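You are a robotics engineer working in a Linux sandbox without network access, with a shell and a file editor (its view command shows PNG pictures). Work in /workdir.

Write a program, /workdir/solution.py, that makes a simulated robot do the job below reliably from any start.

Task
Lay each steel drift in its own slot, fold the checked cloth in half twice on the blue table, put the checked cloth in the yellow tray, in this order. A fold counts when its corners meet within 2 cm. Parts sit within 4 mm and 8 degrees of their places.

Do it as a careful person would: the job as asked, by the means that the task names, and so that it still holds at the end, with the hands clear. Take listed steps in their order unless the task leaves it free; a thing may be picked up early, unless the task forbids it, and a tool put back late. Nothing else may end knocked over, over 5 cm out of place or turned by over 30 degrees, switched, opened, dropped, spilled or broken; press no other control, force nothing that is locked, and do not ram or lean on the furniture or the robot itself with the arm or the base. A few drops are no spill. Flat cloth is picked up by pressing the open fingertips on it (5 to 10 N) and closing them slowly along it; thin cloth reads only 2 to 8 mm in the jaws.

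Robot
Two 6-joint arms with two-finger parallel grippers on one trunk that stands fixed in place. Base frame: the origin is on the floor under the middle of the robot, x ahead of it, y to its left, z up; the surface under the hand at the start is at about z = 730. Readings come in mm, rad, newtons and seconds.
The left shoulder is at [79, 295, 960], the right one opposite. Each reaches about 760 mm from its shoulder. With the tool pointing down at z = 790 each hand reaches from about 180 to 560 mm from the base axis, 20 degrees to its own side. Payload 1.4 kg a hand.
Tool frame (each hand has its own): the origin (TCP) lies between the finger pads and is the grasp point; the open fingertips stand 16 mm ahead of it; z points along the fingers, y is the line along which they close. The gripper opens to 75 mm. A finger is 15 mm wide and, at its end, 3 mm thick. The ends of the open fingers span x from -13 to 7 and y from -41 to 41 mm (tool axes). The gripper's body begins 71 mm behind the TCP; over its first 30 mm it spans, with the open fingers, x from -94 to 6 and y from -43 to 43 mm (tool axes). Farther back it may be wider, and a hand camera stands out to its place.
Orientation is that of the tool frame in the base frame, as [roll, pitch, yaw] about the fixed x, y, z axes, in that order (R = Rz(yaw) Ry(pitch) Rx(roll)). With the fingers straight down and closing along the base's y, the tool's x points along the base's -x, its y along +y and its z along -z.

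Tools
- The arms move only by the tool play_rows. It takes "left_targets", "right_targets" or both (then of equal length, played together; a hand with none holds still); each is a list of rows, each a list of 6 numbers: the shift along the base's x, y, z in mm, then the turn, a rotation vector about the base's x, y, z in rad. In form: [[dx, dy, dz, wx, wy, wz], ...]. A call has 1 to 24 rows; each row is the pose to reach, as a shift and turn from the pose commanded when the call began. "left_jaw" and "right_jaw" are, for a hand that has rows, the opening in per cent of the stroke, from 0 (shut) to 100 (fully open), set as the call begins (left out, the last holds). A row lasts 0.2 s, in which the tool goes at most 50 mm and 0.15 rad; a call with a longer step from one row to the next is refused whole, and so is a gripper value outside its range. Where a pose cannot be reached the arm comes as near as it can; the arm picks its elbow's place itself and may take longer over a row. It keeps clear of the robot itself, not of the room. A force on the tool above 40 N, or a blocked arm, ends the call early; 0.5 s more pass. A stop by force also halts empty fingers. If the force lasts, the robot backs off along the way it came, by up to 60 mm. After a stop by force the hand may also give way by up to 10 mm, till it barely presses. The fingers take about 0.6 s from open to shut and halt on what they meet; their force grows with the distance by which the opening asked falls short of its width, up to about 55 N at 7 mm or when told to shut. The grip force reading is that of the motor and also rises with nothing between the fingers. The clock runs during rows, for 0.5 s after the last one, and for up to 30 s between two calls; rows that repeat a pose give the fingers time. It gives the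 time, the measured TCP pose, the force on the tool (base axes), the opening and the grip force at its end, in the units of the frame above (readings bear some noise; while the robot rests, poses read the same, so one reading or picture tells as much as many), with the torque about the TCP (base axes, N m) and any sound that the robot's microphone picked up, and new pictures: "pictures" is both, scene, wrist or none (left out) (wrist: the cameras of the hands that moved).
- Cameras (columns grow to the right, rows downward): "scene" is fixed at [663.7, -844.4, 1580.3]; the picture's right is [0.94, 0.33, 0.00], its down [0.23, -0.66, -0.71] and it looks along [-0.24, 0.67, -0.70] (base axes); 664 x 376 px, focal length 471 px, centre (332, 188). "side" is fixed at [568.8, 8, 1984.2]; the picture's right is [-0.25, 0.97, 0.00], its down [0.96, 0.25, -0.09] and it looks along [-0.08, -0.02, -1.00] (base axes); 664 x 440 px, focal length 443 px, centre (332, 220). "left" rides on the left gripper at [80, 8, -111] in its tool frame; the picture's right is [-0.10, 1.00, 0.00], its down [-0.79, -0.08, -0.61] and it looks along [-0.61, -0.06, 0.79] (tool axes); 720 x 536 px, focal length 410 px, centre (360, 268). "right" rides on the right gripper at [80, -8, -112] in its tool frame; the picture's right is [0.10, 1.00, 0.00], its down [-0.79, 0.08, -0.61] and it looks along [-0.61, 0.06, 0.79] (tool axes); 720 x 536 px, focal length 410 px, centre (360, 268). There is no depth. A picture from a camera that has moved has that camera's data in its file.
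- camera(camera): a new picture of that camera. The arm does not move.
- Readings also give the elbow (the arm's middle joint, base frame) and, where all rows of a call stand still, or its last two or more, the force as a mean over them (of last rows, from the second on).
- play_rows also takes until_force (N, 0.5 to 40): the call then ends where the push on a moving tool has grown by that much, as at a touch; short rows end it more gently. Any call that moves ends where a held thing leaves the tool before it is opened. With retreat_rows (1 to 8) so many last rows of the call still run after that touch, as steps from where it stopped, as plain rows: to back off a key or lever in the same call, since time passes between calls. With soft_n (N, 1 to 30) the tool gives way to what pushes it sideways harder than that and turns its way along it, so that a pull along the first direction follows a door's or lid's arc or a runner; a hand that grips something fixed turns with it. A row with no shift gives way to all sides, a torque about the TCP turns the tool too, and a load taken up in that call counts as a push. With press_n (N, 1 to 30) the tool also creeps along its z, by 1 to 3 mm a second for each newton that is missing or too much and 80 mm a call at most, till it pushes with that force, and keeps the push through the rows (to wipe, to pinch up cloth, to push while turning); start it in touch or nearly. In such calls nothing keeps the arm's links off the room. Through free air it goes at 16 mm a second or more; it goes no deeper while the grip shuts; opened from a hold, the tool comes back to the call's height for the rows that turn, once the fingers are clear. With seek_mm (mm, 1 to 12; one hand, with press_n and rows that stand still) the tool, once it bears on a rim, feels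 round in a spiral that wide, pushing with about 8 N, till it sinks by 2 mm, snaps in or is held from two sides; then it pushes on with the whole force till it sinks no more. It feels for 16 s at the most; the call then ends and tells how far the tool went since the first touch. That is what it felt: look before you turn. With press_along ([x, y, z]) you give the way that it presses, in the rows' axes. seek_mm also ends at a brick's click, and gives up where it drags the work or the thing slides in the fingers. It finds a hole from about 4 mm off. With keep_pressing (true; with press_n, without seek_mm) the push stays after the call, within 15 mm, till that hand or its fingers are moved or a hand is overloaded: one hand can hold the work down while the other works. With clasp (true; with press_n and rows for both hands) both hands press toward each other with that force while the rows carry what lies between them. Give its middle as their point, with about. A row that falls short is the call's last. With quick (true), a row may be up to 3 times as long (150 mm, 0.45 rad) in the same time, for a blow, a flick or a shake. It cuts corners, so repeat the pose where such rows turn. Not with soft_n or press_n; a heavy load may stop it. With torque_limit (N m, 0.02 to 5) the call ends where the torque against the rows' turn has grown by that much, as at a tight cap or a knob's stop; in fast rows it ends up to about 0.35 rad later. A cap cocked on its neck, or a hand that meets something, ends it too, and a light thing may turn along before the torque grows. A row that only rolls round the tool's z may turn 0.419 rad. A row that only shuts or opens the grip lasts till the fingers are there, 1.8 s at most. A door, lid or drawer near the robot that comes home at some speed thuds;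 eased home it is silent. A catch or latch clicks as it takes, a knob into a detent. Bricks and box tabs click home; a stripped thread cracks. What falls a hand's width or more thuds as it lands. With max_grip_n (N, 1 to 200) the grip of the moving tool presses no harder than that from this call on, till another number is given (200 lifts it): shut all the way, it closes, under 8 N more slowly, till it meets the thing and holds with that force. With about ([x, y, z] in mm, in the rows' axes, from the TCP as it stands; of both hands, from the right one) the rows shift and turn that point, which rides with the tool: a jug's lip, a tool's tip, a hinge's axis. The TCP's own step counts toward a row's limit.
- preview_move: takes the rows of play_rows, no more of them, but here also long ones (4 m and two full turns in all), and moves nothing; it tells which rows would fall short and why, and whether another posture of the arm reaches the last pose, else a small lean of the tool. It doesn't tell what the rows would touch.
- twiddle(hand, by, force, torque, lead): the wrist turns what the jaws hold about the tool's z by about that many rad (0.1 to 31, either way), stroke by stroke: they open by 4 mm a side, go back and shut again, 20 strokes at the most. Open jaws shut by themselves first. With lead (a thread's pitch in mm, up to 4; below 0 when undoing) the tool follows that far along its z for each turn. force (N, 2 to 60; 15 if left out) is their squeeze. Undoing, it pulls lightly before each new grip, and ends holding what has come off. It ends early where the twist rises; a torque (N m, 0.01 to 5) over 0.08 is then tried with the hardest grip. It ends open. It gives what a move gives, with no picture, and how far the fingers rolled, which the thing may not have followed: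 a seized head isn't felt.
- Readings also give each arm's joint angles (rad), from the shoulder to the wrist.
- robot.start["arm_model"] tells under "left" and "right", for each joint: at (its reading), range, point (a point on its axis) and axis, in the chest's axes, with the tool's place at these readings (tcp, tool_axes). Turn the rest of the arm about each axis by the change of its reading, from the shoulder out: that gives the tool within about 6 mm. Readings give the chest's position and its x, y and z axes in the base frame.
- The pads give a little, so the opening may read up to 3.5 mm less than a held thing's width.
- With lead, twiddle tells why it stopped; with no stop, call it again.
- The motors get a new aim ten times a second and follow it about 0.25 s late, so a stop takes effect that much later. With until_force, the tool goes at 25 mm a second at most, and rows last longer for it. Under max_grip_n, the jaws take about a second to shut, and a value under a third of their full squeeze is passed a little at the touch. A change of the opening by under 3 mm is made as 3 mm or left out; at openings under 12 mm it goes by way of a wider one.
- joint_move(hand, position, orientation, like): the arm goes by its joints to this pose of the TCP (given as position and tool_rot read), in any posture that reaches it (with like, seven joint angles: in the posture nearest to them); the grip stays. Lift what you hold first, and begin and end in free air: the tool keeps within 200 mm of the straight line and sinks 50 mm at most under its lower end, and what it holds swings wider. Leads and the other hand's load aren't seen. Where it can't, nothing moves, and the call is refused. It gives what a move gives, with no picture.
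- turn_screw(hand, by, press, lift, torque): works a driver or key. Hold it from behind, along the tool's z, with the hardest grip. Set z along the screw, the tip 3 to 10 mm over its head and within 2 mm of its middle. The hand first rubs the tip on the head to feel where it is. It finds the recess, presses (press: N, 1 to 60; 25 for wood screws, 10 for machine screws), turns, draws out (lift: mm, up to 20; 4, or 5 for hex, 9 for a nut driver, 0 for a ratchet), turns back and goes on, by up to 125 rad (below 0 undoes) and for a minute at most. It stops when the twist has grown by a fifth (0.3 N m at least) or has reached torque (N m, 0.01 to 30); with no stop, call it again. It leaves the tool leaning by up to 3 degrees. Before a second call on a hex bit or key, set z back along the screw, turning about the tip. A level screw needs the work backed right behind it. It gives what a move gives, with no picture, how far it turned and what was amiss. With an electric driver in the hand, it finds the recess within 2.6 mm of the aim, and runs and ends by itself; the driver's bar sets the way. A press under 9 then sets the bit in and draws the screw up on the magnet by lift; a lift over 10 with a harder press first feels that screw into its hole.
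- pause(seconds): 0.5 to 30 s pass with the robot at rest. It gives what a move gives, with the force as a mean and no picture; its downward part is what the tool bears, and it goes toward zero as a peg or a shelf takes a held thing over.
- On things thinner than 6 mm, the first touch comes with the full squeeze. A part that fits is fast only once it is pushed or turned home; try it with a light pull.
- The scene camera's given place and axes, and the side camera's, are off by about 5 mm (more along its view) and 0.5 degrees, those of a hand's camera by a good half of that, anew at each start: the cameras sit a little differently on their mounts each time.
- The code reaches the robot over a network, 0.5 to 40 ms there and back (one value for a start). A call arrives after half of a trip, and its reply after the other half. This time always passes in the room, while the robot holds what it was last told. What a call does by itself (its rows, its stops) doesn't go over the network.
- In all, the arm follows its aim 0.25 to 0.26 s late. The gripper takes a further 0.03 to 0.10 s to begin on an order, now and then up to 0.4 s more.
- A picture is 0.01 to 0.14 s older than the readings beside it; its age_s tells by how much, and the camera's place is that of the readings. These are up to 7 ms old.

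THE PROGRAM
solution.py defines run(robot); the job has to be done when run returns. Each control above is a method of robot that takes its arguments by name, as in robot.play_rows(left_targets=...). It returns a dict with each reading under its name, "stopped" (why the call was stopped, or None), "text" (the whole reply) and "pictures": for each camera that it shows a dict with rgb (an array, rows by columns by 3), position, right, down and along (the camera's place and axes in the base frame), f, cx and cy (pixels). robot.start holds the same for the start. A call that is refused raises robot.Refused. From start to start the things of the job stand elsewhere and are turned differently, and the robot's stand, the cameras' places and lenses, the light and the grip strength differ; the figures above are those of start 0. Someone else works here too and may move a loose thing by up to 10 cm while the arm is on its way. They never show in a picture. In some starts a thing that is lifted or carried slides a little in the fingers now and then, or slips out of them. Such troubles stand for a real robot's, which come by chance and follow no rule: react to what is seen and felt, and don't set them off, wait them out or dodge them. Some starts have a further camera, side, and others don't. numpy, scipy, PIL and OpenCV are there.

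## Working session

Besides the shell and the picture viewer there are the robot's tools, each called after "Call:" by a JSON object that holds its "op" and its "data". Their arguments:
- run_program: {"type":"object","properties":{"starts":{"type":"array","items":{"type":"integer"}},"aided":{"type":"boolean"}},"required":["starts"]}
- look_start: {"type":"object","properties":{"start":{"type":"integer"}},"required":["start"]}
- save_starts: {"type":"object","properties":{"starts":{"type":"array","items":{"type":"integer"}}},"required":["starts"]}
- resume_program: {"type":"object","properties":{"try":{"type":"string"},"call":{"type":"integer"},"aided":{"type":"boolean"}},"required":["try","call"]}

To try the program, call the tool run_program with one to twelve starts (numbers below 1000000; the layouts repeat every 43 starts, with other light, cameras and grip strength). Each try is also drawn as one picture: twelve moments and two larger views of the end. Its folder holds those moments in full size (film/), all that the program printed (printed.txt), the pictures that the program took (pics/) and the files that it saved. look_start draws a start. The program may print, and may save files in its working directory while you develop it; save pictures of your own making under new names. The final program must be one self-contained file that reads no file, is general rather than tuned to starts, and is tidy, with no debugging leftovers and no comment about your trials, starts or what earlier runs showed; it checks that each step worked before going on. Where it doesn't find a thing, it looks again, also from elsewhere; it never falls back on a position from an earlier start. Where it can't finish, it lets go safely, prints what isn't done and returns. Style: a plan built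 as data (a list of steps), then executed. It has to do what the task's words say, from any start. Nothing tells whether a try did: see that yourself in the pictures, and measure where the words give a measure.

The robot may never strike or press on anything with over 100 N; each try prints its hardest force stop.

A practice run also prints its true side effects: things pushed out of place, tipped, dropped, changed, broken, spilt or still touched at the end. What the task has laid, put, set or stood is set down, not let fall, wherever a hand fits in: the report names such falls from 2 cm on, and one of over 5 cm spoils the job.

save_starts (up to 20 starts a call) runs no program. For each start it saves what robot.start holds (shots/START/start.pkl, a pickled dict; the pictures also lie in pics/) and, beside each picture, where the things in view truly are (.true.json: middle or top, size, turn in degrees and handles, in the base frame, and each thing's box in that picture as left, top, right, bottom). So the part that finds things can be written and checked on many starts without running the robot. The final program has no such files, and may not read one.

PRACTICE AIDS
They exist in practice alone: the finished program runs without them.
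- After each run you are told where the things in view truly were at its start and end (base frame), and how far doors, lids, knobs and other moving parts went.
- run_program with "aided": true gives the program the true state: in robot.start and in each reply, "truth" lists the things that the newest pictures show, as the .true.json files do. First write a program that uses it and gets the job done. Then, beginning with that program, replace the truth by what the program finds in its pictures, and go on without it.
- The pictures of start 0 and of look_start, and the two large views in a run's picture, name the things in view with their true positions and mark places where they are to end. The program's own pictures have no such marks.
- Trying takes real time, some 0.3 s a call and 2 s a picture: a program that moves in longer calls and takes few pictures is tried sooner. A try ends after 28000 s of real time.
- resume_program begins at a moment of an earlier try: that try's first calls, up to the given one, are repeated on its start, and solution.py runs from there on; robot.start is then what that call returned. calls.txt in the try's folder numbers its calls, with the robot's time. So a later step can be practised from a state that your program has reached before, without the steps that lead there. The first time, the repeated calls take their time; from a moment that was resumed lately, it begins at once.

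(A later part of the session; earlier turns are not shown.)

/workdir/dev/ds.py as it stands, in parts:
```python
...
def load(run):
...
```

```bash
cd /workdir; cat src/60_cloth.py src/65_fold.py; cat dev/rec.py
```

```text
# ---------------------------------------------------------------- the cloth

def plan_colours(table, view, z=TABLE + 1):
    """The picture as a plan view, in log colours measured from those of the bare table."""
    points = PLAN_VIEW + np.float32([0, 0, z - TABLE])
    colours, shown = sample(view.log, view.project(points)), view.shows(points)
    bare = shown & (table.weight > 0)
    return (colours - np.median(colours[bare if bare.any() else shown], 0)) * shown[..., None]


def largest(mask, worth):
    count, labels = cv2.connectedComponents(mask.astype(np.uint8))
    sums = np.bincount(labels.ravel(), (worth * mask).ravel(), count)
    return (labels == sums.argmax()) & (sums.max() > 0)


def cloth_mask(table, view):
    red, green, blue = np.moveaxis(plan_colours(table, view), 2, 0)
    mask = ((2 * red - 2 * green + blue > 0.36) & table.holds(PLAN_VIEW, -5)).astype(np.uint8)
    mask = cv2.morphologyEx(cv2.morphologyEx(mask, cv2.MORPH_CLOSE, disk(2)), cv2.MORPH_OPEN, disk(3))
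    return largest(mask, red - green > 0.45)


def outline_of(mask):
    contours = cv2.findContours(mask.astype(np.uint8), cv2.RETR_EXTERNAL, cv2.CHAIN_APPROX_NONE)[0]
    return point_of(max(contours, key=len)[:, 0])


def four_corners(outline):
    """Corners of a four-sided outline: near right, far right, far left, near left."""
    box = cv2.boxPoints(cv2.minAreaRect(outline.astype(np.float32))).astype(float)
    turn = np.arctan2(*(box - box.mean(0)).T[::-1])
    box = box[np.argsort(turn)]
    lines = []
    for a, b in zip(box, np.roll(box, -1, 0)):
        along = unit(b - a)
        out = np.array([along[1], -along[0]])
        t, depth = (outline - a) @ along / norm(b - a), (a - outline) @ out
        vx, vy, x, y = cv2.fitLine(outline[(abs(t - 0.5) < 0.4) & (depth < 35)].astype(np.float32),
                                   cv2.DIST_HUBER, 0, 0.01, 0.01).ravel()
        lines.append([-vy, vx, vx * y - vy * x])
    lines = np.array(lines)
    return np.array([np.linalg.solve(lines[[i - 1, i], :2], lines[[i - 1, i], 2]) for i in range(4)])


Patch = namedtuple("Patch", "centre yaw size filling")


def patch_of(mask):
    """The rectangle that a mask shows; its yaw is within 45 degrees of straight ahead."""
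    c = four_corners(outline_of(mask))
    ahead, left = (c[1] - c[0] + c[2] - c[3]) / 2, (c[3] - c[0] + c[2] - c[1]) / 2
    yaw = heading(unit(ahead) * norm(ahead) + [left[1], -left[0]])
    return Patch(c.mean(0), yaw, np.array([norm(ahead), norm(left)]), mask.sum() * CELL ** 2 / norm(ahead) / norm(left))


def plan_points(patch, points):
    return flat_pose(at(patch.centre, 0), patch.yaw)(np.c_[points, np.zeros(len(points))])[:, :2]


def gap_to(patch, points):
    """How far the nearest of these points lies outside the rectangle."""
    local = (np.asarray(points)[:, :2] - patch.centre) @ rot(UP * patch.yaw)[:2, :2]
    return (abs(local) - patch.size / 2).max(1).min()


def tray_mask(table, view):
    _, green, blue = np.moveaxis(plan_colours(table, view, TABLE + 15), 2, 0)
    mask = cv2.morphologyEx((green - blue > 0.55).astype(np.uint8), cv2.MORPH_OPEN, disk(2))
    return largest(mask * table.holds(PLAN_VIEW, -20), np.ones(mask.shape))


# ---------------------------------------------------------------- folding

Hold = namedtuple("Hold", "half yaws tilts")
Route = namedtuple("Route", "pinch up down off")
LAY_DOWN = [(100, 135, 0.5), (65, 120, 0.5), (-5, 60, 0.5), (-60, 14, 0.45), (-80, 12, 0.45)]
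LEAVE = [(-103, 22, 0.3), (-90, 110, 0.0)]
X = dict(W2=75, F2=7, G2=60, slow=0, bias=0, half2=64)


def leaning(p, yaw, tilt, trail, lean):
    """A hand with its fingertips at p, swung toward the heading trail by lean."""
    R = rot(at(toward(trail - np.pi / 2), 0) * lean) @ hand_pose(p, yaw, tilt).R
    return Pose(p - R @ TIP, R)


class Laundry:
    """The cloth and the tray. A fold is made by pinching up the fold line with both hands,
    so that the halves hang together, and drawing them out onto the table."""

    def __init__(self, rig, board):
        self.rig, self.board = rig, board
        self.tray = None

    def find(self):
        self.rig.park(*self.rig.arms)
        scene = self.rig.scene()
        self.tray = outline_of(tray_mask(self.rig.table, scene))
        self.mask = cloth_mask(self.rig.table, scene)
        return patch_of(self.mask)

    def hand(self, arm, p, yaw, tilt, trail, lean):
        """The pose in reach that comes nearest to this yaw, tilt and lean, or None."""
        changes = itertools.product((0, 0.12, -0.12), (0, 0.1, 0.2, 0.3), (0, 0.15, -0.15, -0.3) if lean else (0,))
        for change in sorted(changes, key=lambda change: norm(np.multiply(change, [2, 1, 1]))):
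            pose = leaning(p, yaw + change[0], tilt + change[1], trail, lean + change[2])
            if self.rig.reaches(arm, pose, bend=0.4):
                return pose
        return None

    def hands(self, hold, centre, trail, along, height, lean=0.0):
        """Both hands on the fold line, which runs across the heading trail."""
        poses = {}
        for arm, yaw, tilt in zip(self.rig.arms, hold.yaws, hold.tilts):
            p = centre + along * toward(trail) + arm.side * hold.half * toward(trail + np.pi / 2)
            poses[arm] = self.hand(arm, at(p, TABLE + 1 + height), trail + yaw, tilt, trail, lean)
            if poses[arm] is None:
                raise Trouble(f"the cloth is out of the {arm.name} arm's reach")
        return poses

    def go(self, stops, **options):
        return self.rig.move({arm: [stop[arm] for stop in stops] for arm in stops[0]}, **options)

    def touch(self, goals, opening, force):
        """Come down from above and press the fingertips on at these poses."""
        def raised(height, away=0.0):
            middle = np.mean([pose.p for pose in goals.values()], 0)
            return {arm: pose.shifted(UP * height + away * unit(pose.p - middle)) for arm, pose in goals.items()}

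        for arm, pose in raised(70, 25).items():
            self.rig.travel(arm, pose, jaw=opening)
        self.go([raised(30), raised(12)], pace=20, hold=1)
        self.rig.settle(raised(12), 1.5, 2)
        self.rig.press(goals, -UP * (force - 2), rows=5)

    def draw_near(self, cloth, distance):
        """Slide the open cloth toward the robot by its near edge."""
        spots = dict(zip(self.rig.arms, plan_points(cloth, np.array([[-1, 0.72], [-1, -0.72]]) * cloth.size / 2 + [22, 0])))
        stops = [{arm: tips_at(at(spot - [distance * t, 0], TABLE + 1), cloth.yaw, 0.3 - 0.2 * t)
                  for arm, spot in spots.items()} for t in np.linspace(0, 1, 4)]
        self.touch(stops[0], 50, 6)
        self.go(stops[1:], pace=10, force=-4 * UP)
        self.go([{arm: pose.shifted(UP * height) for arm, pose in stops[-1].items()} for height in (15, 80)], pace=15)

    def places(self):
        """Where and which way the once folded cloth may be laid, the roomiest first."""
        table, scored = self.rig.table, []
        board = self.board([[x, y, 0] for x in np.linspace(-84, 84, 9) for y in (-114, 114)])
        for trail in np.radians([60, -60]):
            for x in (430, 440, 450, 460):
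                for y in np.sign(trail) * np.arange(-60, 31, 10):
                    strip = Patch(np.array([x, y]), trail, np.array([215.0, 315.0]), 1)
                    room = min(gap_to(strip, board), gap_to(strip, self.tray), 25)
                    room += 0.5 * min(x - 180 - table.near_corner[0], 0)
                    scored.append((room - 0.1 * norm(strip.centre - [430, -10 * np.sign(trail)]) + 3 * (trail > 0), strip))
        return [strip for _, strip in sorted(scored, key=lambda entry: -entry[0])]

    def route(self, hold, centre, trail, carry, place, laid, thick):
        """The hands' stops for a fold: the pinch, the way up and round, the way down, and the way off."""
        return Route(self.hands(hold, centre, trail, 0, 0),
                     [self.hands(hold, centre, trail, 0, 70, 0.1),
                      self.hands(carry, centre * 0.8 + place * 0.2, trail * 0.85 + laid * 0.15, 0, 168, 0.3),
                      self.hands(carry, place, (trail + laid) / 2, 40, 168, 0.4),
                      self.hands(carry, place, laid, 105, 168, 0.5)],
                     *([self.hands(carry, place, laid, along, height + thick, lean) for along, height, lean in rows]
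                       for rows in (LAY_DOWN, LEAVE)))

    def fold(self, route, opening, force, thick):
        rig = self.rig
        self.touch(route.pinch, opening, force)
        if thick and X['slow']:
            for jaw in np.arange(opening - 10, 12, -10):
                rig.stay(rig.arms, 1, jaw=jaw)
        rig.stay(rig.arms, 8, jaw=0, max_grip_n=X['G2'] if thick else 60)
        truth('pinched', rig)
        self.go(route.up[:1], pace=12)
        truth('lifted', rig)
        self.go(route.up[1:], pace=15, hold=3)
        truth('hanging', rig)
        self.go(route.down, pace=15)
        rig.stay(rig.arms, 4, jaw=20 + 3 * thick)
        self.go(route.off, pace=15)

    def first_fold(self):
        cloth = self.find()
        dbg('cloth', cloth.centre, cloth.yaw, cloth.size, cloth.filling)
        if cloth.centre[0] > 492:
            self.draw_near(cloth, cloth.centre[0] - max(self.rig.table.near_corner[0] + 172, 455) + 5)
            cloth = self.find()
            dbg('cloth', cloth.centre, cloth.yaw, cloth.size, cloth.filling)
        for strip in self.places():
            way = int(np.sign(strip.yaw))
            hold, carry = (Hold(132, [-way * np.pi / 2] * 2, tilts[::way]) for tilts in ((0.3, 0.1), (0.1, 0.25)))
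            try:
                route = self.route(hold, cloth.centre, cloth.yaw, carry, strip.centre, strip.yaw, 0)
            except Trouble:
                continue
            dbg('strip', strip.centre, strip.yaw)
            return self.fold(route, 55, 7, 0)
        raise Trouble("there is no room to fold the cloth")

    def second_fold(self):
        strip = self.find()
        dbg('cloth', strip.centre, strip.yaw, strip.size, strip.filling)
        trail = wrap(strip.yaw + np.pi / 2 * (strip.size[1] > strip.size[0]), np.pi)
        hold = Hold(X['half2'], [-np.pi / 2, np.pi / 2], [0.47, 0.47])
        centre = strip.centre + X['bias'] * toward(trail)
        self.fold(self.route(hold, centre, trail, hold, np.array([445, strip.centre[1] - 10]), 0.0, 2), X['W2'], X['F2'], 2)


import pickle, time
np.set_printoptions(suppress=True, precision=2, linewidth=200)
class Rec:
    def __init__(s, robot):
        s.r = robot; s.start = robot.start; s.Refused = robot.Refused; s.log = [('start', {}, robot.start)]; s.truth = {}; s.note(robot.start)
    def note(s, o):
        for t in o.get('truth') or []: s.truth[t['name']] = t
        s.last = o
    def __getattr__(s, name):
        def f(**k):
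            o = getattr(s.r, name)(**k); s.log.append((name, k, o)); s.note(o)
            if o.get('stopped'): print('  STOP', len(s.log) - 1, o['stopped'])
            if 'out of reach' in o['text']: print('  REACH', len(s.log) - 1)
            return o
        return f
    def save(s): pickle.dump(s.log, open('log.pkl', 'wb'))
    @property
    def n(s): return len(s.log) - 1
DEG = np.array([1, 1, 1, 57.3, 57.3, 57.3])
import os
def dump_rig(rig, name='rig.pkl'):
    def enc(o):
        if isinstance(o, Pose): return ('Pose', o.p, o.R)
        if isinstance(o, (list, tuple)): return [enc(x) for x in o]
        return o
    pickle.dump([{k: enc(v) for k, v in vars(o).items()} for o in rig.arms + [rig.table]], open(name, 'wb'))
def load_rig(R, path):
    def dec(o):
        if isinstance(o, tuple): return Pose(*o[1:])
        if isinstance(o, list): return [dec(x) for x in o]
        return o
    objs = [object.__new__(c) for c in (Arm, Arm, Table)]
    for o, d in zip(objs, pickle.load(open(path, 'rb'))): vars(o).update({k: dec(v) for k, v in d.items()})
    rig = object.__new__(Rig); rig.robot = R; rig.left, rig.right = rig.arms = objs[:2]; rig.table = objs[2]; rig.pictures = {}
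    return rig
def ticket(name):
    for i in range(1000):
        try: os.mkdir(f'/workdir/dev/tickets/{name}_{i}'); return i
        except FileExistsError: pass
def run(robot):
    R = Rec(robot)
    try: go(R)
    finally: R.save()
DBG = []
def dbg(*a):
    DBG.append(' '.join(str(np.round(x, 2) if isinstance(x, (float, np.floating)) else np.round(x, 1) if isinstance(x, np.ndarray) else x) for x in (REC[0].n if REC else 0,) + a))
    open('dbg.txt', 'a').write(DBG[-1] + '\n')
REC = []
def run(robot):
    R = Rec(robot); REC.append(R)
    try: go(R)
    finally: R.save()

def truth(tag, rig, pictures='both'):
    R = REC[0]
    if not R.truth: return
    rig.stay(rig.arms, 1, pictures=pictures); t = R.truth['checked cloth']; c = np.array(t['own_corners'])
    dbg('T', tag, ' '.join(','.join(str(int(v)) for v in p) for p in c - [0, 0, 731]), 'top', t.get('top_z'), 'pairs', int(norm(c[0] - c[3])), int(norm(c[1] - c[2])), 'all', int(norm(c[:, None] - c).max()), 'jaws', *[a.opening for a in rig.arms])
def resume(R, run, name):
    rig = load_rig(R, f'/workdir/runs/{run}/{name}.pkl'); l = [l for l in open(f'/workdir/runs/{run}/dbg.txt') if ' board ' in l][0]
    v = np.array(re.findall(r'[-\d.]+', l.split('board')[1]), float); R.truth.setdefault('x', 0)
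    open('dbg.txt', 'a').write(l); return rig, Laundry(rig, flat_pose(v[:3], v[3]))
def corners(rig, N, t):
    rig.stay(rig.arms, 1, pictures='scene'); c = np.array(REC[0].truth['checked cloth']['own_corners']) - at(N, 731)
    return (c @ rot(UP * t)).round().astype(int)
def catch_up(rig, run, first, last):
    log = pickle.load(open(f'/workdir/runs/{run}/log.pkl', 'rb'))
    for n, k, o in log[first + 1:last + 1]:
        if n != 'play_rows': continue
        for a in rig.arms:
            a.take(o)
            if a.name + '_targets' in k: a.aim = a.read if o['stopped'] or 'out of reach' in o['text'] else a.aim.moved(np.array(k[a.name + '_targets'][-1]))
```

```bash
cd /workdir; cat dev/e17.py dev/e18.py; cat src/40_survey.py; sed -n 1,124p src/20_table.py; ls runs | tail -50
```

```text
def go(R):
    k = ticket('h'); X.update([dict(), dict(G2=15), dict(F2=10, slow=1), dict(F2=5, G2=15, slow=1), dict(F2=10, G2=20), dict(G2=7), dict(W2=65, G2=25, slow=1), dict(F2=14)][k]); dbg('V', k, X)
    rig = Rig(R); calibrate(rig); dump_rig(rig); B = Workbench(rig); B.find_board(); dbg('board', B.board.p, B.board.yaw)
    for insist in (False, True):
        for d in DRIFTS[::-1]: B.lay(d, insist)
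    rig.park(*rig.arms); dump_rig(rig, 'rig2.pkl'); dbg('done')
    C = Laundry(rig, B.board); C.first_fold(); C.find(); truth('fold1', rig); dump_rig(rig, 'rig3.pkl')
    C.second_fold(); p = C.find(); dbg('cloth', p.centre, p.yaw, p.size, p.filling); truth('fold2', rig); dump_rig(rig, 'rig4.pkl')
def go(R):
    rig, C = resume(R, '025_start14', 'rig2'); catch_up(rig, '025_start14', 140, 153); N = np.array([435, -3]); t = np.radians(60)
    P = dict(A=[(100, 165), (0, 120), (-55, 50)], B=[(100, 160), (-15, 110), (-70, 35)], C=[(100, 155), (20, 125), (-50, 70)], D=[(100, 160), (10, 110), (-40, 45)],
             E=[(100, 160), (30, 95), (-40, 45)], F=[(10, 168), (100, 165), (100, 158), (10, 110), (-45, 50)], G=[(100, 150), (-10, 130), (-50, 60)])
    h = Hold(132, [-np.pi / 2] * 2, (.1, .25)); res = {}
    for name in 'ABCDEFG' * 3:
      try:
        C.go([C.hands(h, N, t, *row, .45) for row in [(50, 168), (50, 70), (50, 168)]], pace=15)
        rows = [C.hands(h, N, t, *row, .45) for row in P[name] + [(-78, 12)]]
        C.go(rows[:1], pace=15, hold=3); a = corners(rig, N, t)
        C.go(rows[1:], pace=145, quick=True); b = corners(rig, N, t)
        res.setdefault(name, []).append(f"{a[0, 0]},{a[1, 0]} -> {b[3, 0]}: {(b[3] - b[0])[0]},{(b[2] - b[1])[0]}")
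        C.go([C.hands(h, N, t, *row) for row in [(-20, 65, .45), (40, 165, .45)]], pace=15)
      except Trouble as e: print(e)
    for k in res: print(k, ' | '.join(res[k]))


# ---------------------------------------------------------------- getting to know the arms

def calibrate(rig):
    """Map the table, then let both hands look at it from several sides to learn their true poses."""
    rig.park(*rig.arms)
    scene = rig.scene()
    table = rig.table = Table(scene)
    near, middle = table.near_corner[0], table.far_corner[1] - TABLE_SIZE[1] / 2
    looks = {rig.left: [(500, 250, 900, 0.0, 0.2), (near + 90, middle + 230, 880, 0.0, 0.0),
                        (near + 170, middle + 400, 880, -0.9, 0.0), (near + 190, middle + 130, 880, 0.9, 0.0),
                        (560, 200, 820, -0.3, 0.4)],
             rig.right: [(500, -250, 900, 0.0, 0.2), (400, 0, 880, 0.9, 0.0), (380, -230, 860, 1.8, 0.0),
                         (560, -130, 820, 0.3, 0.4)]}
    taken = []
    for arm, places in looks.items():
        for *p, yaw, tilt in places:
            pose = hand_pose(p, yaw, tilt)
            if arm.joints_for(pose) is not None:
                rig.move({arm: [pose]}, jaw=STROKE)
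                taken.append((arm, arm.q, rig.look(arm)))
        rig.park(arm)
    for _ in range(3):
        tilt = sum((view.fix.scene_tilt for _, _, view in taken if view.fix), np.eye(2, 3) / 0.01 ** 2)
        scene.pose = scene.pose.moved(np.r_[0, 0, 0, 2 * np.linalg.solve(tilt[:, :2], tilt[:, 2]), 0])
        rig.table = Table(scene)
        for arm in rig.arms:
            arm.fixes = []
        for arm, q, view in sorted(taken, key=lambda look: look[2].fix is None):
            if not view.fix and arm.fixes:
                view.pose = arm.forward(q)[0].moved(arm.error(q)) * arm.mount
            rig.place(arm, q, view)
    for arm in rig.arms:
        if len(arm.fixes) < 2:
            raise Trouble(f"the {arm.name} hand's camera cannot find the table")
    return [view for arm, _, view in taken if arm is rig.left]


# ---------------------------------------------------------------- the table top as a reference

CELL = 2.0
PLAN_VIEW = np.dstack(np.meshgrid(np.arange(120, 980, CELL), np.arange(-700, 700, CELL), TABLE,
                                  indexing="ij")).astype(np.float32)
TABLE_SIZE = np.array([580.0, 1000.0])


def cell_of(points):
    """Column and row in the plan view."""
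    return ((np.asarray(points)[..., :2] - PLAN_VIEW[0, 0, :2]) / CELL)[..., ::-1]


def point_of(cells):
    return np.asarray(cells, float)[..., ::-1] * CELL + PLAN_VIEW[0, 0, :2]


def warmth(log):
    """Red against blue: shows the table's stains and ignores shadows."""
    return log[..., 0] - log[..., 2]


def smooth_part(view, scale):
    """Pixels away from sharp edges, and so from the things on the table."""
    light = blur(view.log.mean(2), scale)
    slope = np.hypot(cv2.Sobel(light, cv2.CV_32F, 1, 0), cv2.Sobel(light, cv2.CV_32F, 0, 1)) / 8
    sharp = cv2.morphologyEx((slope > 0.035).astype(np.uint8), cv2.MORPH_CLOSE, disk(round(5 * scale)))
    return ((cv2.dilate(sharp, disk(round(2 * scale))) | view.hidden) == 0).astype(np.float32)


def shift_of_stains(slope, ray):
    """How the tint seen along each ray answers to a shift and turn of the camera."""
    slope = np.c_[slope, -(slope * ray[:, :2]).sum(1) / ray[:, 2]]
    return np.c_[slope, np.cross(ray, slope)]


Fix = namedtuple("Fix", "pose covariance agreement scene_tilt")


class Table:
    """The table top as the scene camera shows it. Hand cameras are located against its stains."""

    def __init__(self, scene):
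        self.eye = scene.pose
        tint = sample(warmth(scene.log), scene.project(PLAN_VIEW))
        xs, ys = PLAN_VIEW[:, 0, 0], PLAN_VIEW[0, :, 1]
        far = self.wall(xs, np.median(tint[:, abs(ys) < 300], 1), 740)
        self.far_corner = np.array([far, self.wall(ys, np.median(tint[abs(xs - far + 80) < 60], 0), 380)])
        self.near_corner = self.far_corner - TABLE_SIZE
        self.top = self.holds(PLAN_VIEW, 12)
        self.tint = np.median(tint[self.top & (PLAN_VIEW[..., 1] > -250)])
        self.sum, self.weight = np.zeros_like(tint), np.zeros_like(tint)
        self.add(scene)

    @staticmethod
    def wall(places, tint, beyond):
        rise = gaussian_filter1d(tint, 2, order=1)
        return places[np.argmax(rise * (places > beyond))]

    def holds(self, points, margin=0.0):
        xy = np.asarray(points)[..., :2]
        return ((xy > self.near_corner + margin) & (xy < self.far_corner - margin)).all(-1)

    def add(self, scene):
        """Take in the bare table that this picture shows."""
        uv = scene.project(PLAN_VIEW)
        tint, light = sample(warmth(scene.log), uv), sample(scene.log.mean(2), uv)
        other = (blur(tint, 1.5) > self.tint + 0.3) | (light < np.median(light[self.top]) - 0.6)
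        other = cv2.morphologyEx(other.astype(np.uint8), cv2.MORPH_OPEN, disk(2))
        other = cv2.dilate(cv2.morphologyEx(other, cv2.MORPH_CLOSE, disk(8)), disk(4))
        bare = self.top & (other == 0) & (sample(smooth_part(scene, 0.6), uv) > 0.9)
        _, labels, stats, _ = cv2.connectedComponentsWithStats(bare.astype(np.uint8))
        bare &= stats[labels, cv2.CC_STAT_AREA] > 400
        self.sum += tint * bare
        self.weight += bare

    def locate(self, view, sigma):
        """The camera pose at which the picture agrees with the table, or None."""
        tint, usable = blur(warmth(view.log), 1.2), smooth_part(view, 1.4)
        seen = np.argwhere(sample(usable, view.project(PLAN_VIEW[::8, ::8])) * self.weight[::8, ::8]) * 8
        if len(seen) < 30:
            return None
        low, high = np.maximum(seen.min(0) - 24, 0), seen.max(0) + 24
        box = np.s_[low[0]:high[0], low[1]:high[1]]
        points, known = PLAN_VIEW[box], self.weight[box] > 0
        stains = self.sum[box] / np.maximum(self.weight[box], 1)
        prior = np.diag(1 / np.asarray(sigma, float) ** 2)
        x = np.zeros(6)
        for scale in [8] * 5 * int(sigma[0] > 8) + [4, 4, 4, 2, 2, 1, 1, 1]:
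            pose = view.pose.moved(x)
            uv = view.seen_from(pose).project(points)
            ray = points - pose.p.astype(np.float32)
            both = (known & (sample(usable, uv) > 0.9) & (-ray[..., 2] > 0.35 * norm(ray))).astype(np.float32)

            def shrink(image):
                return cv2.resize(image, None, fx=1 / scale, fy=1 / scale, interpolation=cv2.INTER_AREA)

            weight = shrink(both)
            use = weight > 0.5
            if use.sum() < 25:
                return None
            a, b = (shrink(image * both) / (weight + 1e-6) for image in (sample(tint, uv), stains))
            fine_a, fine_b = masked_blur(a, weight, 1.2), masked_blur(b, weight, 1.2)
            a, b = fine_a - masked_blur(a, weight, 6), fine_b - masked_blur(b, weight, 6)
            gain = np.median(abs(b[use])) / (np.median(abs(a[use])) + 1e-9)
            error = a * gain - b
            local = masked_blur(error ** 2, weight, 2.5)[use]
            noise = np.median(local) + 1e-9
            fit = 1 / (1 + (local / noise / 2) ** 2)
            slope = np.stack(np.gradient((fine_a * gain + fine_b) / 2, CELL * scale), -1)[use]
            ray = shrink(ray)[use]
            jac = shift_of_stains(slope, ray)
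            trust = fit / noise / 25
            information = jac.T @ (jac * trust[:, None]) + prior
            x = x + np.linalg.solve(information, jac.T @ (error[use] * trust) - prior @ x)
        a, b = a[use], b[use]
        agreement = (fit * a * b).sum() / np.sqrt((fit * a * a).sum() * (fit * b * b).sum() + 1e-18)
        covariance = np.linalg.inv(information)
        tilt = -shift_of_stains(slope, ray + pose.p - self.eye.p)[:, 3:5]
        tilt = np.c_[tilt, error[use]]
        tilt -= jac @ np.linalg.solve(information - 0.99 * prior, jac.T @ (tilt * trust[:, None]))
        return Fix(view.pose.moved(x), covariance, agreement, tilt[:, :2].T @ (tilt * trust[:, None]))
014_start89
015_start21
015_start27
015_start3
015_start7
016_start21
016_start27
016_start3
016_start7
017_start3
017_start46
017_start50
017_start7
018_start3
018_start46
018_start50
018_start7
019_start0
020_start0
020_start15
020_start21
021_start15
021_start21
021_start33
022_start12
022_start15
022_start27
022_start37
023_start15
024_start0
024_start20
024_start28
024_start3
024_start32
024_start37
025_start0
025_start1
025_start12
025_start14
025_start15
025_start20
025_start3
025_start37
026_start14
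027_start14
028_start14
029_start14
030_start14
031_start14
032_start14
```

```bash
cd /workdir; ls -t dev/e*.py | tr '\n' ' '; echo; ls runs | tr '\n' ' '; echo; for f in dev/e1[0-6].py; do echo "== $f"; head -c 900 $f; done; cat dev/lm.py
```

```text
dev/e18.py dev/e17.py dev/e16.py dev/e15.py dev/e14.py dev/e13.py dev/e12.py dev/e11.py dev/e10.py dev/e9.py dev/e8.py dev/e7.py dev/e6.py dev/e5.py dev/e4.py dev/edge.py dev/e3.py dev/e2.py dev/e1.py 
004_start0 005_start26 006_start1 006_start26 006_start6 007_start0 008_start0 009_start0 010_start0 011_start0 012_start0 013_start128 013_start171 013_start214 013_start257 013_start42 013_start85 014_start132 014_start3 014_start46 014_start89 015_start21 015_start27 015_start3 015_start7 016_start21 016_start27 016_start3 016_start7 017_start3 017_start46 017_start50 017_start7 018_start3 018_start46 018_start50 018_start7 019_start0 020_start0 020_start15 020_start21 021_start15 021_start21 021_start33 022_start12 022_start15 022_start27 022_start37 023_start15 024_start0 024_start20 024_start28 024_start3 024_start32 024_start37 025_start0 025_start1 025_start12 025_start14 025_start15 025_start20 025_start3 025_start37 026_start14 027_start14 028_start14 029_start14 030_start14 031_start14 032_start14 
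== dev/e10.py
def leaned(p, yaw, tilt, line, lean):
    R = rot(at(line, 0) * lean) @ hand_pose(p, yaw, tilt).R
    return Pose(p - R @ TIP, R)
def way(a): return np.array([np.cos(a), np.sin(a)])
def go(R):
    k = ticket('d'); W, HALF, W2, F2, HALF2 = [(60, 135, 75, 8, 62), (50, 130, 75, 11, 62), (60, 125, 75, 8, 66), (60, 135, 75, 6, 58)][k]; print('variant', k)
    rig = Rig(R); calibrate(rig); dump_rig(rig); L, Rr = rig.arms
    def truth(tag):
        R.camera(camera='side'); c = np.array(R.truth['checked cloth']['own_corners']); print(R.n, tag, (c - c[0])[1:, :2].astype(int).tolist(), R.truth['checked cloth'].get('top_z'))
    def play(rows, **o): rig.move({a: [r[a] for r in rows] for a in rig.arms}, **o)
    C = four_corners(outline_of(cloth_mask(rig.table, rig.scene())))
    psi = heading(C[1] - C[0] + C[2] - C[3]); M = C.mean(0)
    def row(M, psi, s, h, lean):
        return {a: leaned(at(M == dev/e11.py
def leaned(p, yaw, tilt, line, lean):
    R = rot(at(line, 0) * lean) @ hand_pose(p, yaw, tilt).R
    return Pose(p - R @ TIP, R)
def way(a): return np.array([np.cos(a), np.sin(a)])
def go(R):
    k = ticket('e'); OFF, F2, T2 = [(0, 8, .1), (-15, 8, .1), (0, 12, .1), (15, 10, .1)][k]; print('variant', k)
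    rig = Rig(R); calibrate(rig); dump_rig(rig); L, Rr = rig.arms; W = 55; HALF = 132
    def truth(tag):
        c = np.array(R.truth['checked cloth']['own_corners']); print(R.n, tag, (c - c[0])[1:, :2].astype(int).tolist(), R.truth['checked cloth'].get('top_z'), int(norm(c[:, None] - c).max()), Rr.opening)
    def play(rows, **o): rig.move({a: [r[a] for r in rows] for a in rig.arms}, **o)
    C = four_corners(outline_of(cloth_mask(rig.table, rig.scene())))
    ex = unit(C[1] - C[0] + C[2] - C[3]); ey = np.array([-ex[1], ex[0]]); M = C.mean(0)
    def row(s, h, lean): return {a: leaned(== dev/e12.py
def way(a): return np.array([np.cos(a), np.sin(a)])
def leaned(p, yaw, tilt, toward, lean):
    R = rot(at(way(toward - np.pi / 2), 0) * lean) @ hand_pose(p, yaw, tilt).R
    return Pose(p - R @ TIP, R)
def fit(a, p, yaw, tilt, toward, lean):
    for l in sorted(np.arange(-.3, .85, .05), key=lambda l: abs(l - lean)):
        pose = leaned(p, yaw, tilt, toward, l)
        if a.joints_for(pose, .3) is not None:
            if abs(l - lean) > .06 and DRY: print('  lean', a.name, p, lean, round(l, 2))
            return pose
    return leaned(p, yaw, tilt, toward, lean)
DRY = False
def go(R):
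    k = ticket('f'); W2, F2, HALF2, T2 = [(75, 8, 62, .5), (60, 8, 62, .5), (75, 11, 64, .45), (60, 11, 60, .55)][k]; print('variant', k)
    rig = Rig(R); calibrate(rig); dump_rig(rig); L, Rr = rig.arms; W = 55; HALF = 132
    def truth(tag):
        c = np.array(R.truth['checked cloth']['own_corners']== dev/e13.py
def way(a): return np.array([np.cos(a), np.sin(a)])
def leaned(p, yaw, tilt, toward, lean):
    R = rot(at(way(toward - np.pi / 2), 0) * lean) @ hand_pose(p, yaw, tilt).R
    return Pose(p - R @ TIP, R)
def fit(a, p, yaw, tilt, toward, lean):
    for l in sorted(np.arange(-.3, 1, .05), key=lambda l: abs(l - lean)):
        pose = leaned(p, yaw, tilt, toward, l)
        if a.joints_for(pose, .3) is not None:
            if abs(l - lean) > .06 and DRY: print('  lean', a.name, p, lean, round(l, 2))
            return pose
    return leaned(p, yaw, tilt, toward, lean)
DRY = False
def go(R):
    k = ticket('g'); W2, F2, SH = [(60, 5, 0), (60, 5, 28), (52, 8, 25), (70, 8, 30)][k]; print('variant', k)
    rig = Rig(R); calibrate(rig); dump_rig(rig); L, Rr = rig.arms; W = 55; HALF = 132
    def truth(tag):
        c = np.array(R.truth['checked cloth']['own_corners']); print(R.n, tag, (c - c[0])[== dev/e14.py
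def go(R):
    rig = Rig(R); calibrate(rig); dump_rig(rig); B = Workbench(rig); dbg('board', B.board.p, B.board.yaw)
    B.survey(); dbg('surveyed'); dump_rig(rig, 'rig2.pkl')
    off = at(B.board.p[:2] - R.truth['blue table']['top'][:2] - [35, 255], 0)
    for d in DRIFTS[::-1]:
        t = R.truth[d.name + ' drift']; pose = flat_pose(at(t['centre'], TABLE + HEX_FLAT) + off, np.radians(t['yaw']))
        hand = B.grasp(pose, B.slot_tilts(d))
        if hand is None: dbg('skip', d.name); continue
        y = heading(-hand.R[:, 0])
        view = rig.look_at(B.arm, pose.p, NEAR_FOCUS, [y, y - .5, y + .5]); dump_rig(rig, f'rig_{R.n}.pkl')
        t = R.truth[d.name + ' drift']; pose = flat_pose(at(t['centre'], TABLE + HEX_FLAT) + off, np.radians(t['yaw']))
        seen = max((fit_drift(view, d, pose * flat_pose([0, 0, 0], f), [9, 3, 0.5, 0.01, 0.005, 0.05]) for f in (0, np.pi)), key=lambda== dev/e15.py
PICS='wrist'
def go(R):
    rig = Rig(R); calibrate(rig); dump_rig(rig); B = Workbench(rig); dbg('board', B.board.p, B.board.yaw)
    dbg('surveyed'); dump_rig(rig, 'rig2.pkl')
    off = at(B.board.p[:2] - R.truth['blue table']['top'][:2] - [35, 255], 0)
    for d in DRIFTS[:1]:
        t = R.truth[d.name + ' drift']; pose = flat_pose(at(t['centre'], TABLE + HEX_FLAT) + off, np.radians(t['yaw']))
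        hand = B.grasp(pose, B.slot_tilts(d))
        if hand is None: dbg('skip', d.name); continue
        y = heading(-hand.R[:, 0])
        view = rig.look_at(B.arm, pose.p, NEAR_FOCUS, [y, y - .5, y + .5]); dump_rig(rig, f'rig_{R.n}.pkl')
        t = R.truth[d.name + ' drift']; pose = flat_pose(at(t['centre'], TABLE + HEX_FLAT) + off, np.radians(t['yaw']))
        seen = max((fit_drift(view, d, pose * flat_pose([0, 0, 0], f), [9, 3, 0.5, 0.01, 0.005, 0.05]) for f in (0, np.pi)), key=lambda == dev/e16.py
def go(R):
    rig = Rig(R); calibrate(rig); dump_rig(rig); B = Workbench(rig); B.find_board(); dbg('board', B.board.p, B.board.yaw)
    for insist in (False, True):
        for d in DRIFTS[::-1]: B.lay(d, insist)
    rig.park(*rig.arms); dump_rig(rig, 'rig2.pkl'); dbg('done')
import pickle,sys,cv2,numpy as np
# usage: lm.py run ncols idx[:cam] ...
log=pickle.load(open(sys.argv[1]+'/log.pkl','rb'))
ims=[]
for a in sys.argv[3:]:
    i,_,cam=a.partition(':'); i=int(i)
    for c,p in log[i][2]['pictures'].items():
        if cam and c!=cam: continue
        if not cam and c in('scene','side'): continue
        im=np.zeros((400,640,3),np.uint8); r=p['rgb'][:,:,::-1]
        if c in('scene','side'):
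            X=np.array([500,-130,730.]); q=X-p['position']; u=p['f']*(q@p['right'])/(q@p['along'])+p['cx']; v=p['f']*(q@p['down'])/(q@p['along'])+p['cy']
            k=2.4; im=cv2.warpAffine(r,np.array([[k,0,320-k*u],[0,k,200-k*v]]),(640,400),flags=cv2.INTER_CUBIC)
        else: im=r[:400,40:680].copy()
        cv2.putText(im,f'{i} {c}',(5,25),0,0.9,(0,255,0),2); ims.append(im)
n=int(sys.argv[2])
while len(ims)%n: ims.append(ims[0]*0)
cv2.imwrite('dev/m1.png',np.vstack([np.hstack(ims[i:i+n]) for i in range(0,len(ims),n)]))
```

```bash
cd /workdir; for r in 007_start0 008_start0 009_start0 010_start0 011_start0 012_start0; do echo "== $r"; head -c 900 runs/$r/printed.txt; done; cat dev/e6.py | head -c 2500; ls runs/032_start14 runs/026_start14; cat runs/026_start14/dbg.txt
```

```text
== 007_start0
Traceback (most recent call last):
  File "solution.py", line 666, in run
    try: go(R)
         ~~^^^
  File "solution.py", line 670, in go
    calibrate(rig)
    ~~~~~~~~~^^^^^
  File "solution.py", line 627, in calibrate
    taken.append((arm, arm.q, rig.look(arm)))
                              ~~~~~~~~^^^^^
  File "solution.py", line 588, in look
    arm.take(reply)
    ~~~~~~~~^^^^^^^
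  File "solution.py", line 398, in take
    self.read = Pose(reply[self.name + "_position"],
                     ~~~~~^^^^^^^^^^^^^^^^^^^^^^^^^
KeyError: 'left_position'
== 008_start0
left 5 [[ 1.15 -0.08  0.58 -0.26  0.23 -0.15]
 [ 0.99 -0.12  0.43 -0.32  0.31 -0.12]
 [ 1.17 -0.07  0.51 -0.24  0.24 -0.09]
 [ 1.5  -0.09  0.56 -0.32  0.12 -0.07]
 [ 1.32 -0.08  0.54 -0.26  0.18 -0.1 ]] [ 4.13 -0.59 -2.97  0.56 -3.   -0.78]
right 4 [[-4.45 -0.48 10.27 -0.1  -0.02 -0.22]
 [-4.52 -0.51 10.26 -0.13  0.01 -0.21]
 [-3.74 -0.99 10.23 -0.28 -0.29 -0.26]
 [-4.47 -0.51 10.28 -0.1  -0.02 -0.22]] [ 3.09  1.17 -0.83  1.03  0.33 -1.07]
calibrated 22 48.00850248336792
[ 316.   38.  731.  361. -270.  731.  673. -228.  731.  628.   84.  731.]
tilt 0.4
24 above tip [ 631.45 -182.65  767.15] R [ 0.22  0.02 -0.15] F [1.  0.9 0.5] w 75.0 g 0.1 t 49.0 55
   fix 0.9755697 [ 0.2  -0.83  0.08  0.07  0.02  0.01]
29 near tip [ 630.5  -183.27  734.95] R [ 0.17 -0.21 -0.06] F [-2.9 -1.2  0.3] w 75.0 g 0.1 t 53.7 64
30 press tip [ 642.45 -179.86  733.63] R [ 0.63 -2.99  0.1 ] F [-1.9  0.7  3. ] w 75== 009_start0
/workdir/runs/009_start0 True
ticket 0
calibrated 22
no [690, -350]
Traceback (most recent call last):
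  File "solution.py", line 697, in run
    try: go(R)
         ~~^^^
  File "solution.py", line 711, in go
    rig.move({a: [P.shifted(UP * 70), P.shifted(UP * 30)]}, hold=1); rep('above', a)
    ~~~~~~~~^^^^^^^^^^^^^^^^^^^^^^^^^^^^^^^^^^^^^^^^^^^^^^^^^^^^^^^
  File "solution.py", line 545, in move
    raise Trouble(f"a pose is out of the {arm.name} arm's reach")
<run_path>.Trouble: a pose is out of the right arm's reach
== 010_start0
1 above tip [ 660.09 -330.41  761.28] R [-0.02 -0.11 -0.12] F [ 0.4 -0.2  1.2] lag [ 3.48 15.    2.54 -2.64 -5.    2.65]
5 near tip [ 659.82 -329.41  734.29] R [ 0.07  0.3  -0.01] F [-0.6 -0.1  1.2] lag [ 1.32 10.97 -6.34  8.62 -4.48  3.38]
6 2 tip [ 657.76 -329.92  730.89] R [-0.08  0.59 -0.03] F [-1.3  0.9  6.9] lag [-0.66 35.33 23.36  4.06 -2.53  0.24]
7 5 tip [ 657.41 -329.61  729.41] R [-0.18  0.41 -0.02] F [-1.4  0.6 10.4] lag [-1.64 74.1  26.77 43.06 -4.77  0.55]
8 8 tip [ 656.44 -330.71  728.1 ] R [-0.13  0.7  -0.17] F [-1.3 -0.5 15.4] lag [  0.41 104.74  50.16  61.99  -4.94   0.26]
9 12 tip [ 654.91 -330.18  725.81] R [-0.13  0.87 -0.05] F [-4.9  0.5 21.7] lag [ -0.28 152.01  64.76 101.14  -5.04   2.02]
10 up tip [ 661.16 -329.33  810.27] R [ 0.24 -0.22  0.26] F [2.6 0.1 0.3] lag [  0.24 -12.96  -2.36   6.02   1.28   4.35]
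11 above tip [ 585.69 -330.96  762.5 ] R [-0.14 -0.36  0== 011_start0
('left', 300, -90, 0, 730, "left hand would fall short: row 3 (row 3: the arm would meet the robot's body; short by 78.0 mm and 0.0 rad; no clear posture reaches the last pose from here)")
('left', 300, -90, 20, 730, "left hand would fall short: row 3 (row 3: the arm would meet the robot's body; short by 78.0 mm and 0.0 rad; no clear posture reaches the last pose from here)")
('left', 300, -90, 40, 730, 'left hand would fall short: row 3 (row 3: joint 6 at its end (1 is at the shoulder); short by 110.0 mm and 0.0 rad; no clear posture reaches the last pose from here)')
('right', 100, 90, 40, 790, "right hand would fall short: row 3 (row 3: the arm would meet the robot's body; short by 77.0 mm and 0.0 rad; no clear posture reaches the last pose from here)")
('right', 100, 90, 40, 850, "right hand would fall short: row 3 (row 3: the arm would meet the robot's body; short by 58.0 mm and 0.0== 012_start0
[ 358.15 -260.74  674.9  -229.16  629.21   83.52  315.91   35.03]
tilt 0.5
tilt 0.65
{<<run_path>.Arm object at 0x7fd9b65c1f90>: True, <<run_path>.Arm object at 0x7fd9b65c8c20>: True}
7 pinched [628.24  36.2  735.59] w 2.8 F [-0.1 -1.   7.4] [ 661.56 -185.11  731.88] w 2.8 F [-0.3  1.7  7.6]
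9 up [522.98  19.62 842.82] w 1.9 F [ 2.1 -3.1  0.1] [ 555.43 -201.64  839.92] w 2.8 F [ 2.1  2.5 -0.1]
10 over [407.02   3.94 813.91] w 1.9 F [ 2.2 -2.7  0.2] [ 437.75 -216.95  810.58] w 2.8 F [ 0.3  0.6 -0.5]
11 down [333.55  -6.84 749.  ] w 1.9 F [ 0.2 -1.   0.3] [ 364.49 -226.12  746.07] w 2.8 F [0.5 0.9 0.5]
12 held [ 313.   37.  731.  364. -270.  731.  376. -224.  741.  330.   11.  739.] 765.0
14 open [ 313.   37.  731.  364. -270.  731.  382. -248.  740.  341.   28.  734.] 756.0
18 end [ 313.   37.  731.  364. -270.  731.  382. -248.  740.  341.   28.  734.] 756.0
import re
def go(R):
    rig = load_rig(R, '/workdir/runs/009_start0/rig.pkl'); out = []
    for a in rig.arms:
      for y in (300, 100):
        for yaw in (-90, -45, 0, 45, 90):
          for tilt in (0, 20, 40):
            for z in (730, 790, 850):
                P = [tips_at([x, a.side * y, zz], np.radians(yaw), np.radians(tilt)) for x, zz in ((420, 850), (420, z), (150, z))]
                if a.joints_for(P[1]) is None or (a is rig.left and z != 730): continue
                o = R.r.preview_move(**{a.name + '_targets': [a.aim.step_to(p).tolist() for p in P]})
                out.append((a.name, y, yaw, tilt, z, o['text']))
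    pickle.dump(out, open('prev.pkl', 'wb'))
    for o in out[:3] + out[-2:]: print(o)
runs/026_start14:
calls.txt
dbg.txt
film
film.png
log.pkl
pics
printed.txt
solution.py

runs/032_start14:
calls.txt
dbg.txt
film
film.png
log.pkl
pics
printed.txt
solution.py
26 board [527.6 292.3 746. ] 0.0
```

```bash
cd /workdir; for r in runs/01[5-8]_*; do echo "== $r"; grep -v '^ ' $r/printed.txt | cut -c1-130 | tail -7; done
```

```text
== runs/015_start21
variant 0
30 0.0 0.0
Traceback (most recent call last):
<run_path>.Trouble: a pose is out of the left arm's reach
== runs/015_start27
variant 2
30 0.0 0.0
Traceback (most recent call last):
<run_path>.Trouble: a pose is out of the left arm's reach
== runs/015_start3
variant 3
30 0.0 0.0
Traceback (most recent call last):
<run_path>.Trouble: a pose is out of the left arm's reach
== runs/015_start7
variant 1
30 0.0 0.0
Traceback (most recent call last):
<run_path>.Trouble: a pose is out of the left arm's reach
== runs/016_start21
36 fold1 [[28, -317], [32, -318], [4, -1]] 733.0 319 19.8
42 pinched [[22, -286], [25, -286], [3, 0]] 760.0 287 3.6
46 long [[5, 18], [-2, 18], [-12, -25]] 768.0 46 3.5
48 short [[2, 16], [-5, 26], [-22, -21]] 770.0 49 3.5
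50 fast [[4, 11], [-9, 31], [-19, -27]] 768.0 58 3.6
53 lean [[4, 17], [-13, 47], [-23, -23]] 774.0 70 3.5
57 fold2 [[4, 18], [-13, 48], [-23, -23]] 776.0 71 29.5
== runs/016_start27
36 fold1 [[51, -315], [54, -314], [-32, -9]] 765.0 319 19.8
43 pinched [[47, -264], [50, -262], [-23, -10]] 772.0 268 7.7
47 long [[1, 8], [-36, 37], [-109, -53]] 787.0 125 3.5
49 short [[4, 12], [-36, 48], [-110, -50]] 789.0 129 3.5
51 fast [[2, 5], [-39, 43], [-108, -53]] 786.0 124 3.5
54 lean [[2, 0], [-41, 36], [-103, -80]] 788.0 132 3.5
58 fold2 [[2, 0], [-40, 37], [-104, -80]] 769.0 133 29.6
== runs/016_start3
36 fold1 [[40, -316], [44, -317], [3, 0]] 736.0 320 19.8
43 pinched [[62, -284], [65, -285], [3, 0]] 764.0 292 6.2
47 long [[4, 0], [-2, 8], [-90, 2]] 780.0 94 4.0
49 short [[5, -3], [-2, 0], [-109, -33]] 784.0 117 4.0
51 fast [[4, -7], [-5, -5], [-100, -16]] 780.0 104 4.0
54 lean [[3, -7], [-9, -3], [-91, -12]] 782.0 94 4.0
58 fold2 [[3, -7], [-5, 0], [-90, -12]] 764.0 93 30.1
== runs/016_start7
variant 3
35 fold1 [[18, -317], [20, -320], [3, -2]] 735.0 320 20.3
40 pinched [[29, -275], [32, -277], [8, -14]] 774.0 278 7.7
Traceback (most recent call last):
<run_path>.Trouble: a pose is out of the right arm's reach
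== runs/017_start3
variant 0
36 fold1 [[269, -172], [271, -167], [3, 3]] 739.0 319 19.8 19.8
43 pinched [[231, -138], [216, -106], [14, -1]] 761.0 269 3.7 2.8
46 down [[4, -3], [-18, 17], [-30, 7]] 773.0 35 3.7 2.5
50 fold2 [[4, -3], [-17, 17], [-30, 7]] 767.0 35 23.6 23.6
== runs/017_start46
variant 1
33 fold1 [[278, -142], [283, -142], [30, 34]] 751.0 316 19.8 19.8
40 pinched [[242, -115], [245, -116], [26, 34]] 755.0 271 3.0 2.5
43 down [[81, -4], [46, 49], [12, 64]] 769.0 96 2.8 2.5
47 fold2 [[81, -4], [40, 53], [13, 63]] 767.0 95 23.8 24.5
== runs/017_start50
variant 3
33 fold1 [[262, -170], [265, -166], [3, -2]] 764.0 313 19.9 19.9
40 pinched [[228, -146], [230, -144], [1, 1]] 758.0 271 2.7 3.9
43 down [[37, 26], [-5, 96], [-36, 61]] 767.0 96 2.7 3.5
47 fold2 [[36, 26], [-6, 97], [-36, 61]] 765.0 97 23.8 23.8
== runs/017_start7
variant 2
36 fold1 [[267, -163], [271, -162], [7, 2]] 758.0 316 20.3 20.3
43 pinched [[223, -144], [225, -144], [10, -1]] 762.0 267 12.6 0.0
46 down [[199, -150], [84, -58], [69, -135]] 767.0 249 12.2 0.0
50 fold2 [[199, -150], [84, -58], [70, -135]] 766.0 249 24.5 24.1
== runs/018_start3
variant 1
36 fold1 [[268, -165], [271, -160], [-1, 1]] 747.0 316 20.5 19.8
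44 pinched [[264, -164], [266, -160], [20, -48]] 751.0 310 0.0 5.9
45 lifted [[283, -122], [285, -117], [2, 1]] 820.0 308 0.0 5.6
46 down [[154, -36], [157, -32], [8, -5]] 770.0 161 0.0 5.6
50 fold2 [[149, -45], [152, -41], [7, -6]] 762.0 158 20.1 19.8
== runs/018_start46
variant 3
34 fold1 [[238, -194], [265, -160], [-1, 4]] 752.0 312 19.8 19.8
42 pinched [[200, -160], [224, -124], [1, 3]] 760.0 257 4.5 4.0
43 lifted [[180, -150], [204, -114], [1, 3]] 825.0 243 4.2 3.8
44 down [[11, -34], [35, 1], [0, 4]] 773.0 42 4.2 3.8
48 fold2 [[-14, -32], [19, -6], [38, -37]] 759.0 54 20.2 19.8
== runs/018_start50
variant 0
33 fold1 [[200, -223], [264, -184], [1, -17]] 766.0 322 20.3 19.9
41 pinched [[224, -208], [257, -188], [2, -13]] 762.0 318 0.0 2.3
42 lifted [[237, -169], [268, -150], [6, -11]] 819.0 307 0.0 2.3
43 down [[202, -8], [234, 10], [66, 46]] 788.0 234 0.0 2.3
47 fold2 [[202, -8], [234, 10], [66, 48]] 789.0 234 19.9 20.3
== runs/018_start7
variant 2
36 fold1 [[260, -162], [265, -158], [1, 1]] 761.0 309 20.3 20.3
44 pinched [[236, -139], [240, -135], [3, 5]] 757.0 275 16.8 1.8
45 lifted [[212, -132], [216, -128], [3, 3]] 821.0 261 16.1 1.8
46 down [[75, -30], [78, -25], [3, 4]] 771.0 86 16.4 1.8
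50 fold2 [[50, -45], [54, -42], [29, -15]] 761.0 71 20.3 19.9
```

```bash
cd /workdir; ls runs/017_start3/film runs/012_start0/film; python3 - <<'E'
import pickle
for r in ('017_start3','012_start0'):
    log=pickle.load(open(f'runs/{r}/log.pkl','rb'))
    print(r,[(i,list(o.get('pictures',{}))) for i,(n,k,o) in enumerate(log) if o.get('pictures') and (i>30 or r[:3]=='012')])
E
```

```text
runs/012_start0/film:
00_36s.png
01_39s.png
02_45s.png
03_55s.png
04_56s.png
05_60s.png
06_60s.png
07_63s.png
08_65s.png
09_67s.png
10_71s.png
11_71s.png

runs/017_start3/film:
00_0s.png
01_8s.png
02_22s.png
03_35s.png
04_50s.png
05_65s.png
06_79s.png
07_84s.png
08_95s.png
09_102s.png
10_115s.png
11_115s.png
017_start3 [(36, ['scene']), (43, ['scene', 'right', 'left']), (44, ['scene', 'right', 'left']), (45, ['scene', 'right', 'left']), (46, ['scene', 'right', 'left']), (50, ['scene'])]
012_start0 [(1, ['scene']), (8, ['scene', 'right', 'left']), (9, ['scene']), (10, ['scene']), (11, ['scene', 'right', 'left']), (12, ['side']), (13, ['scene']), (14, ['side']), (17, ['scene']), (18, ['side'])]
```

```bash
cd /workdir; python3 dev/lm.py runs/017_start3 3 36:scene 43:scene 43:right 44:scene 46:right 50:scene; cp dev/m1.png dev/m2.png; python3 dev/lm.py runs/012_start0 3 8:right 9:scene 11:right 11:left 17:scene 18:side
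```

```text
(no output)
```

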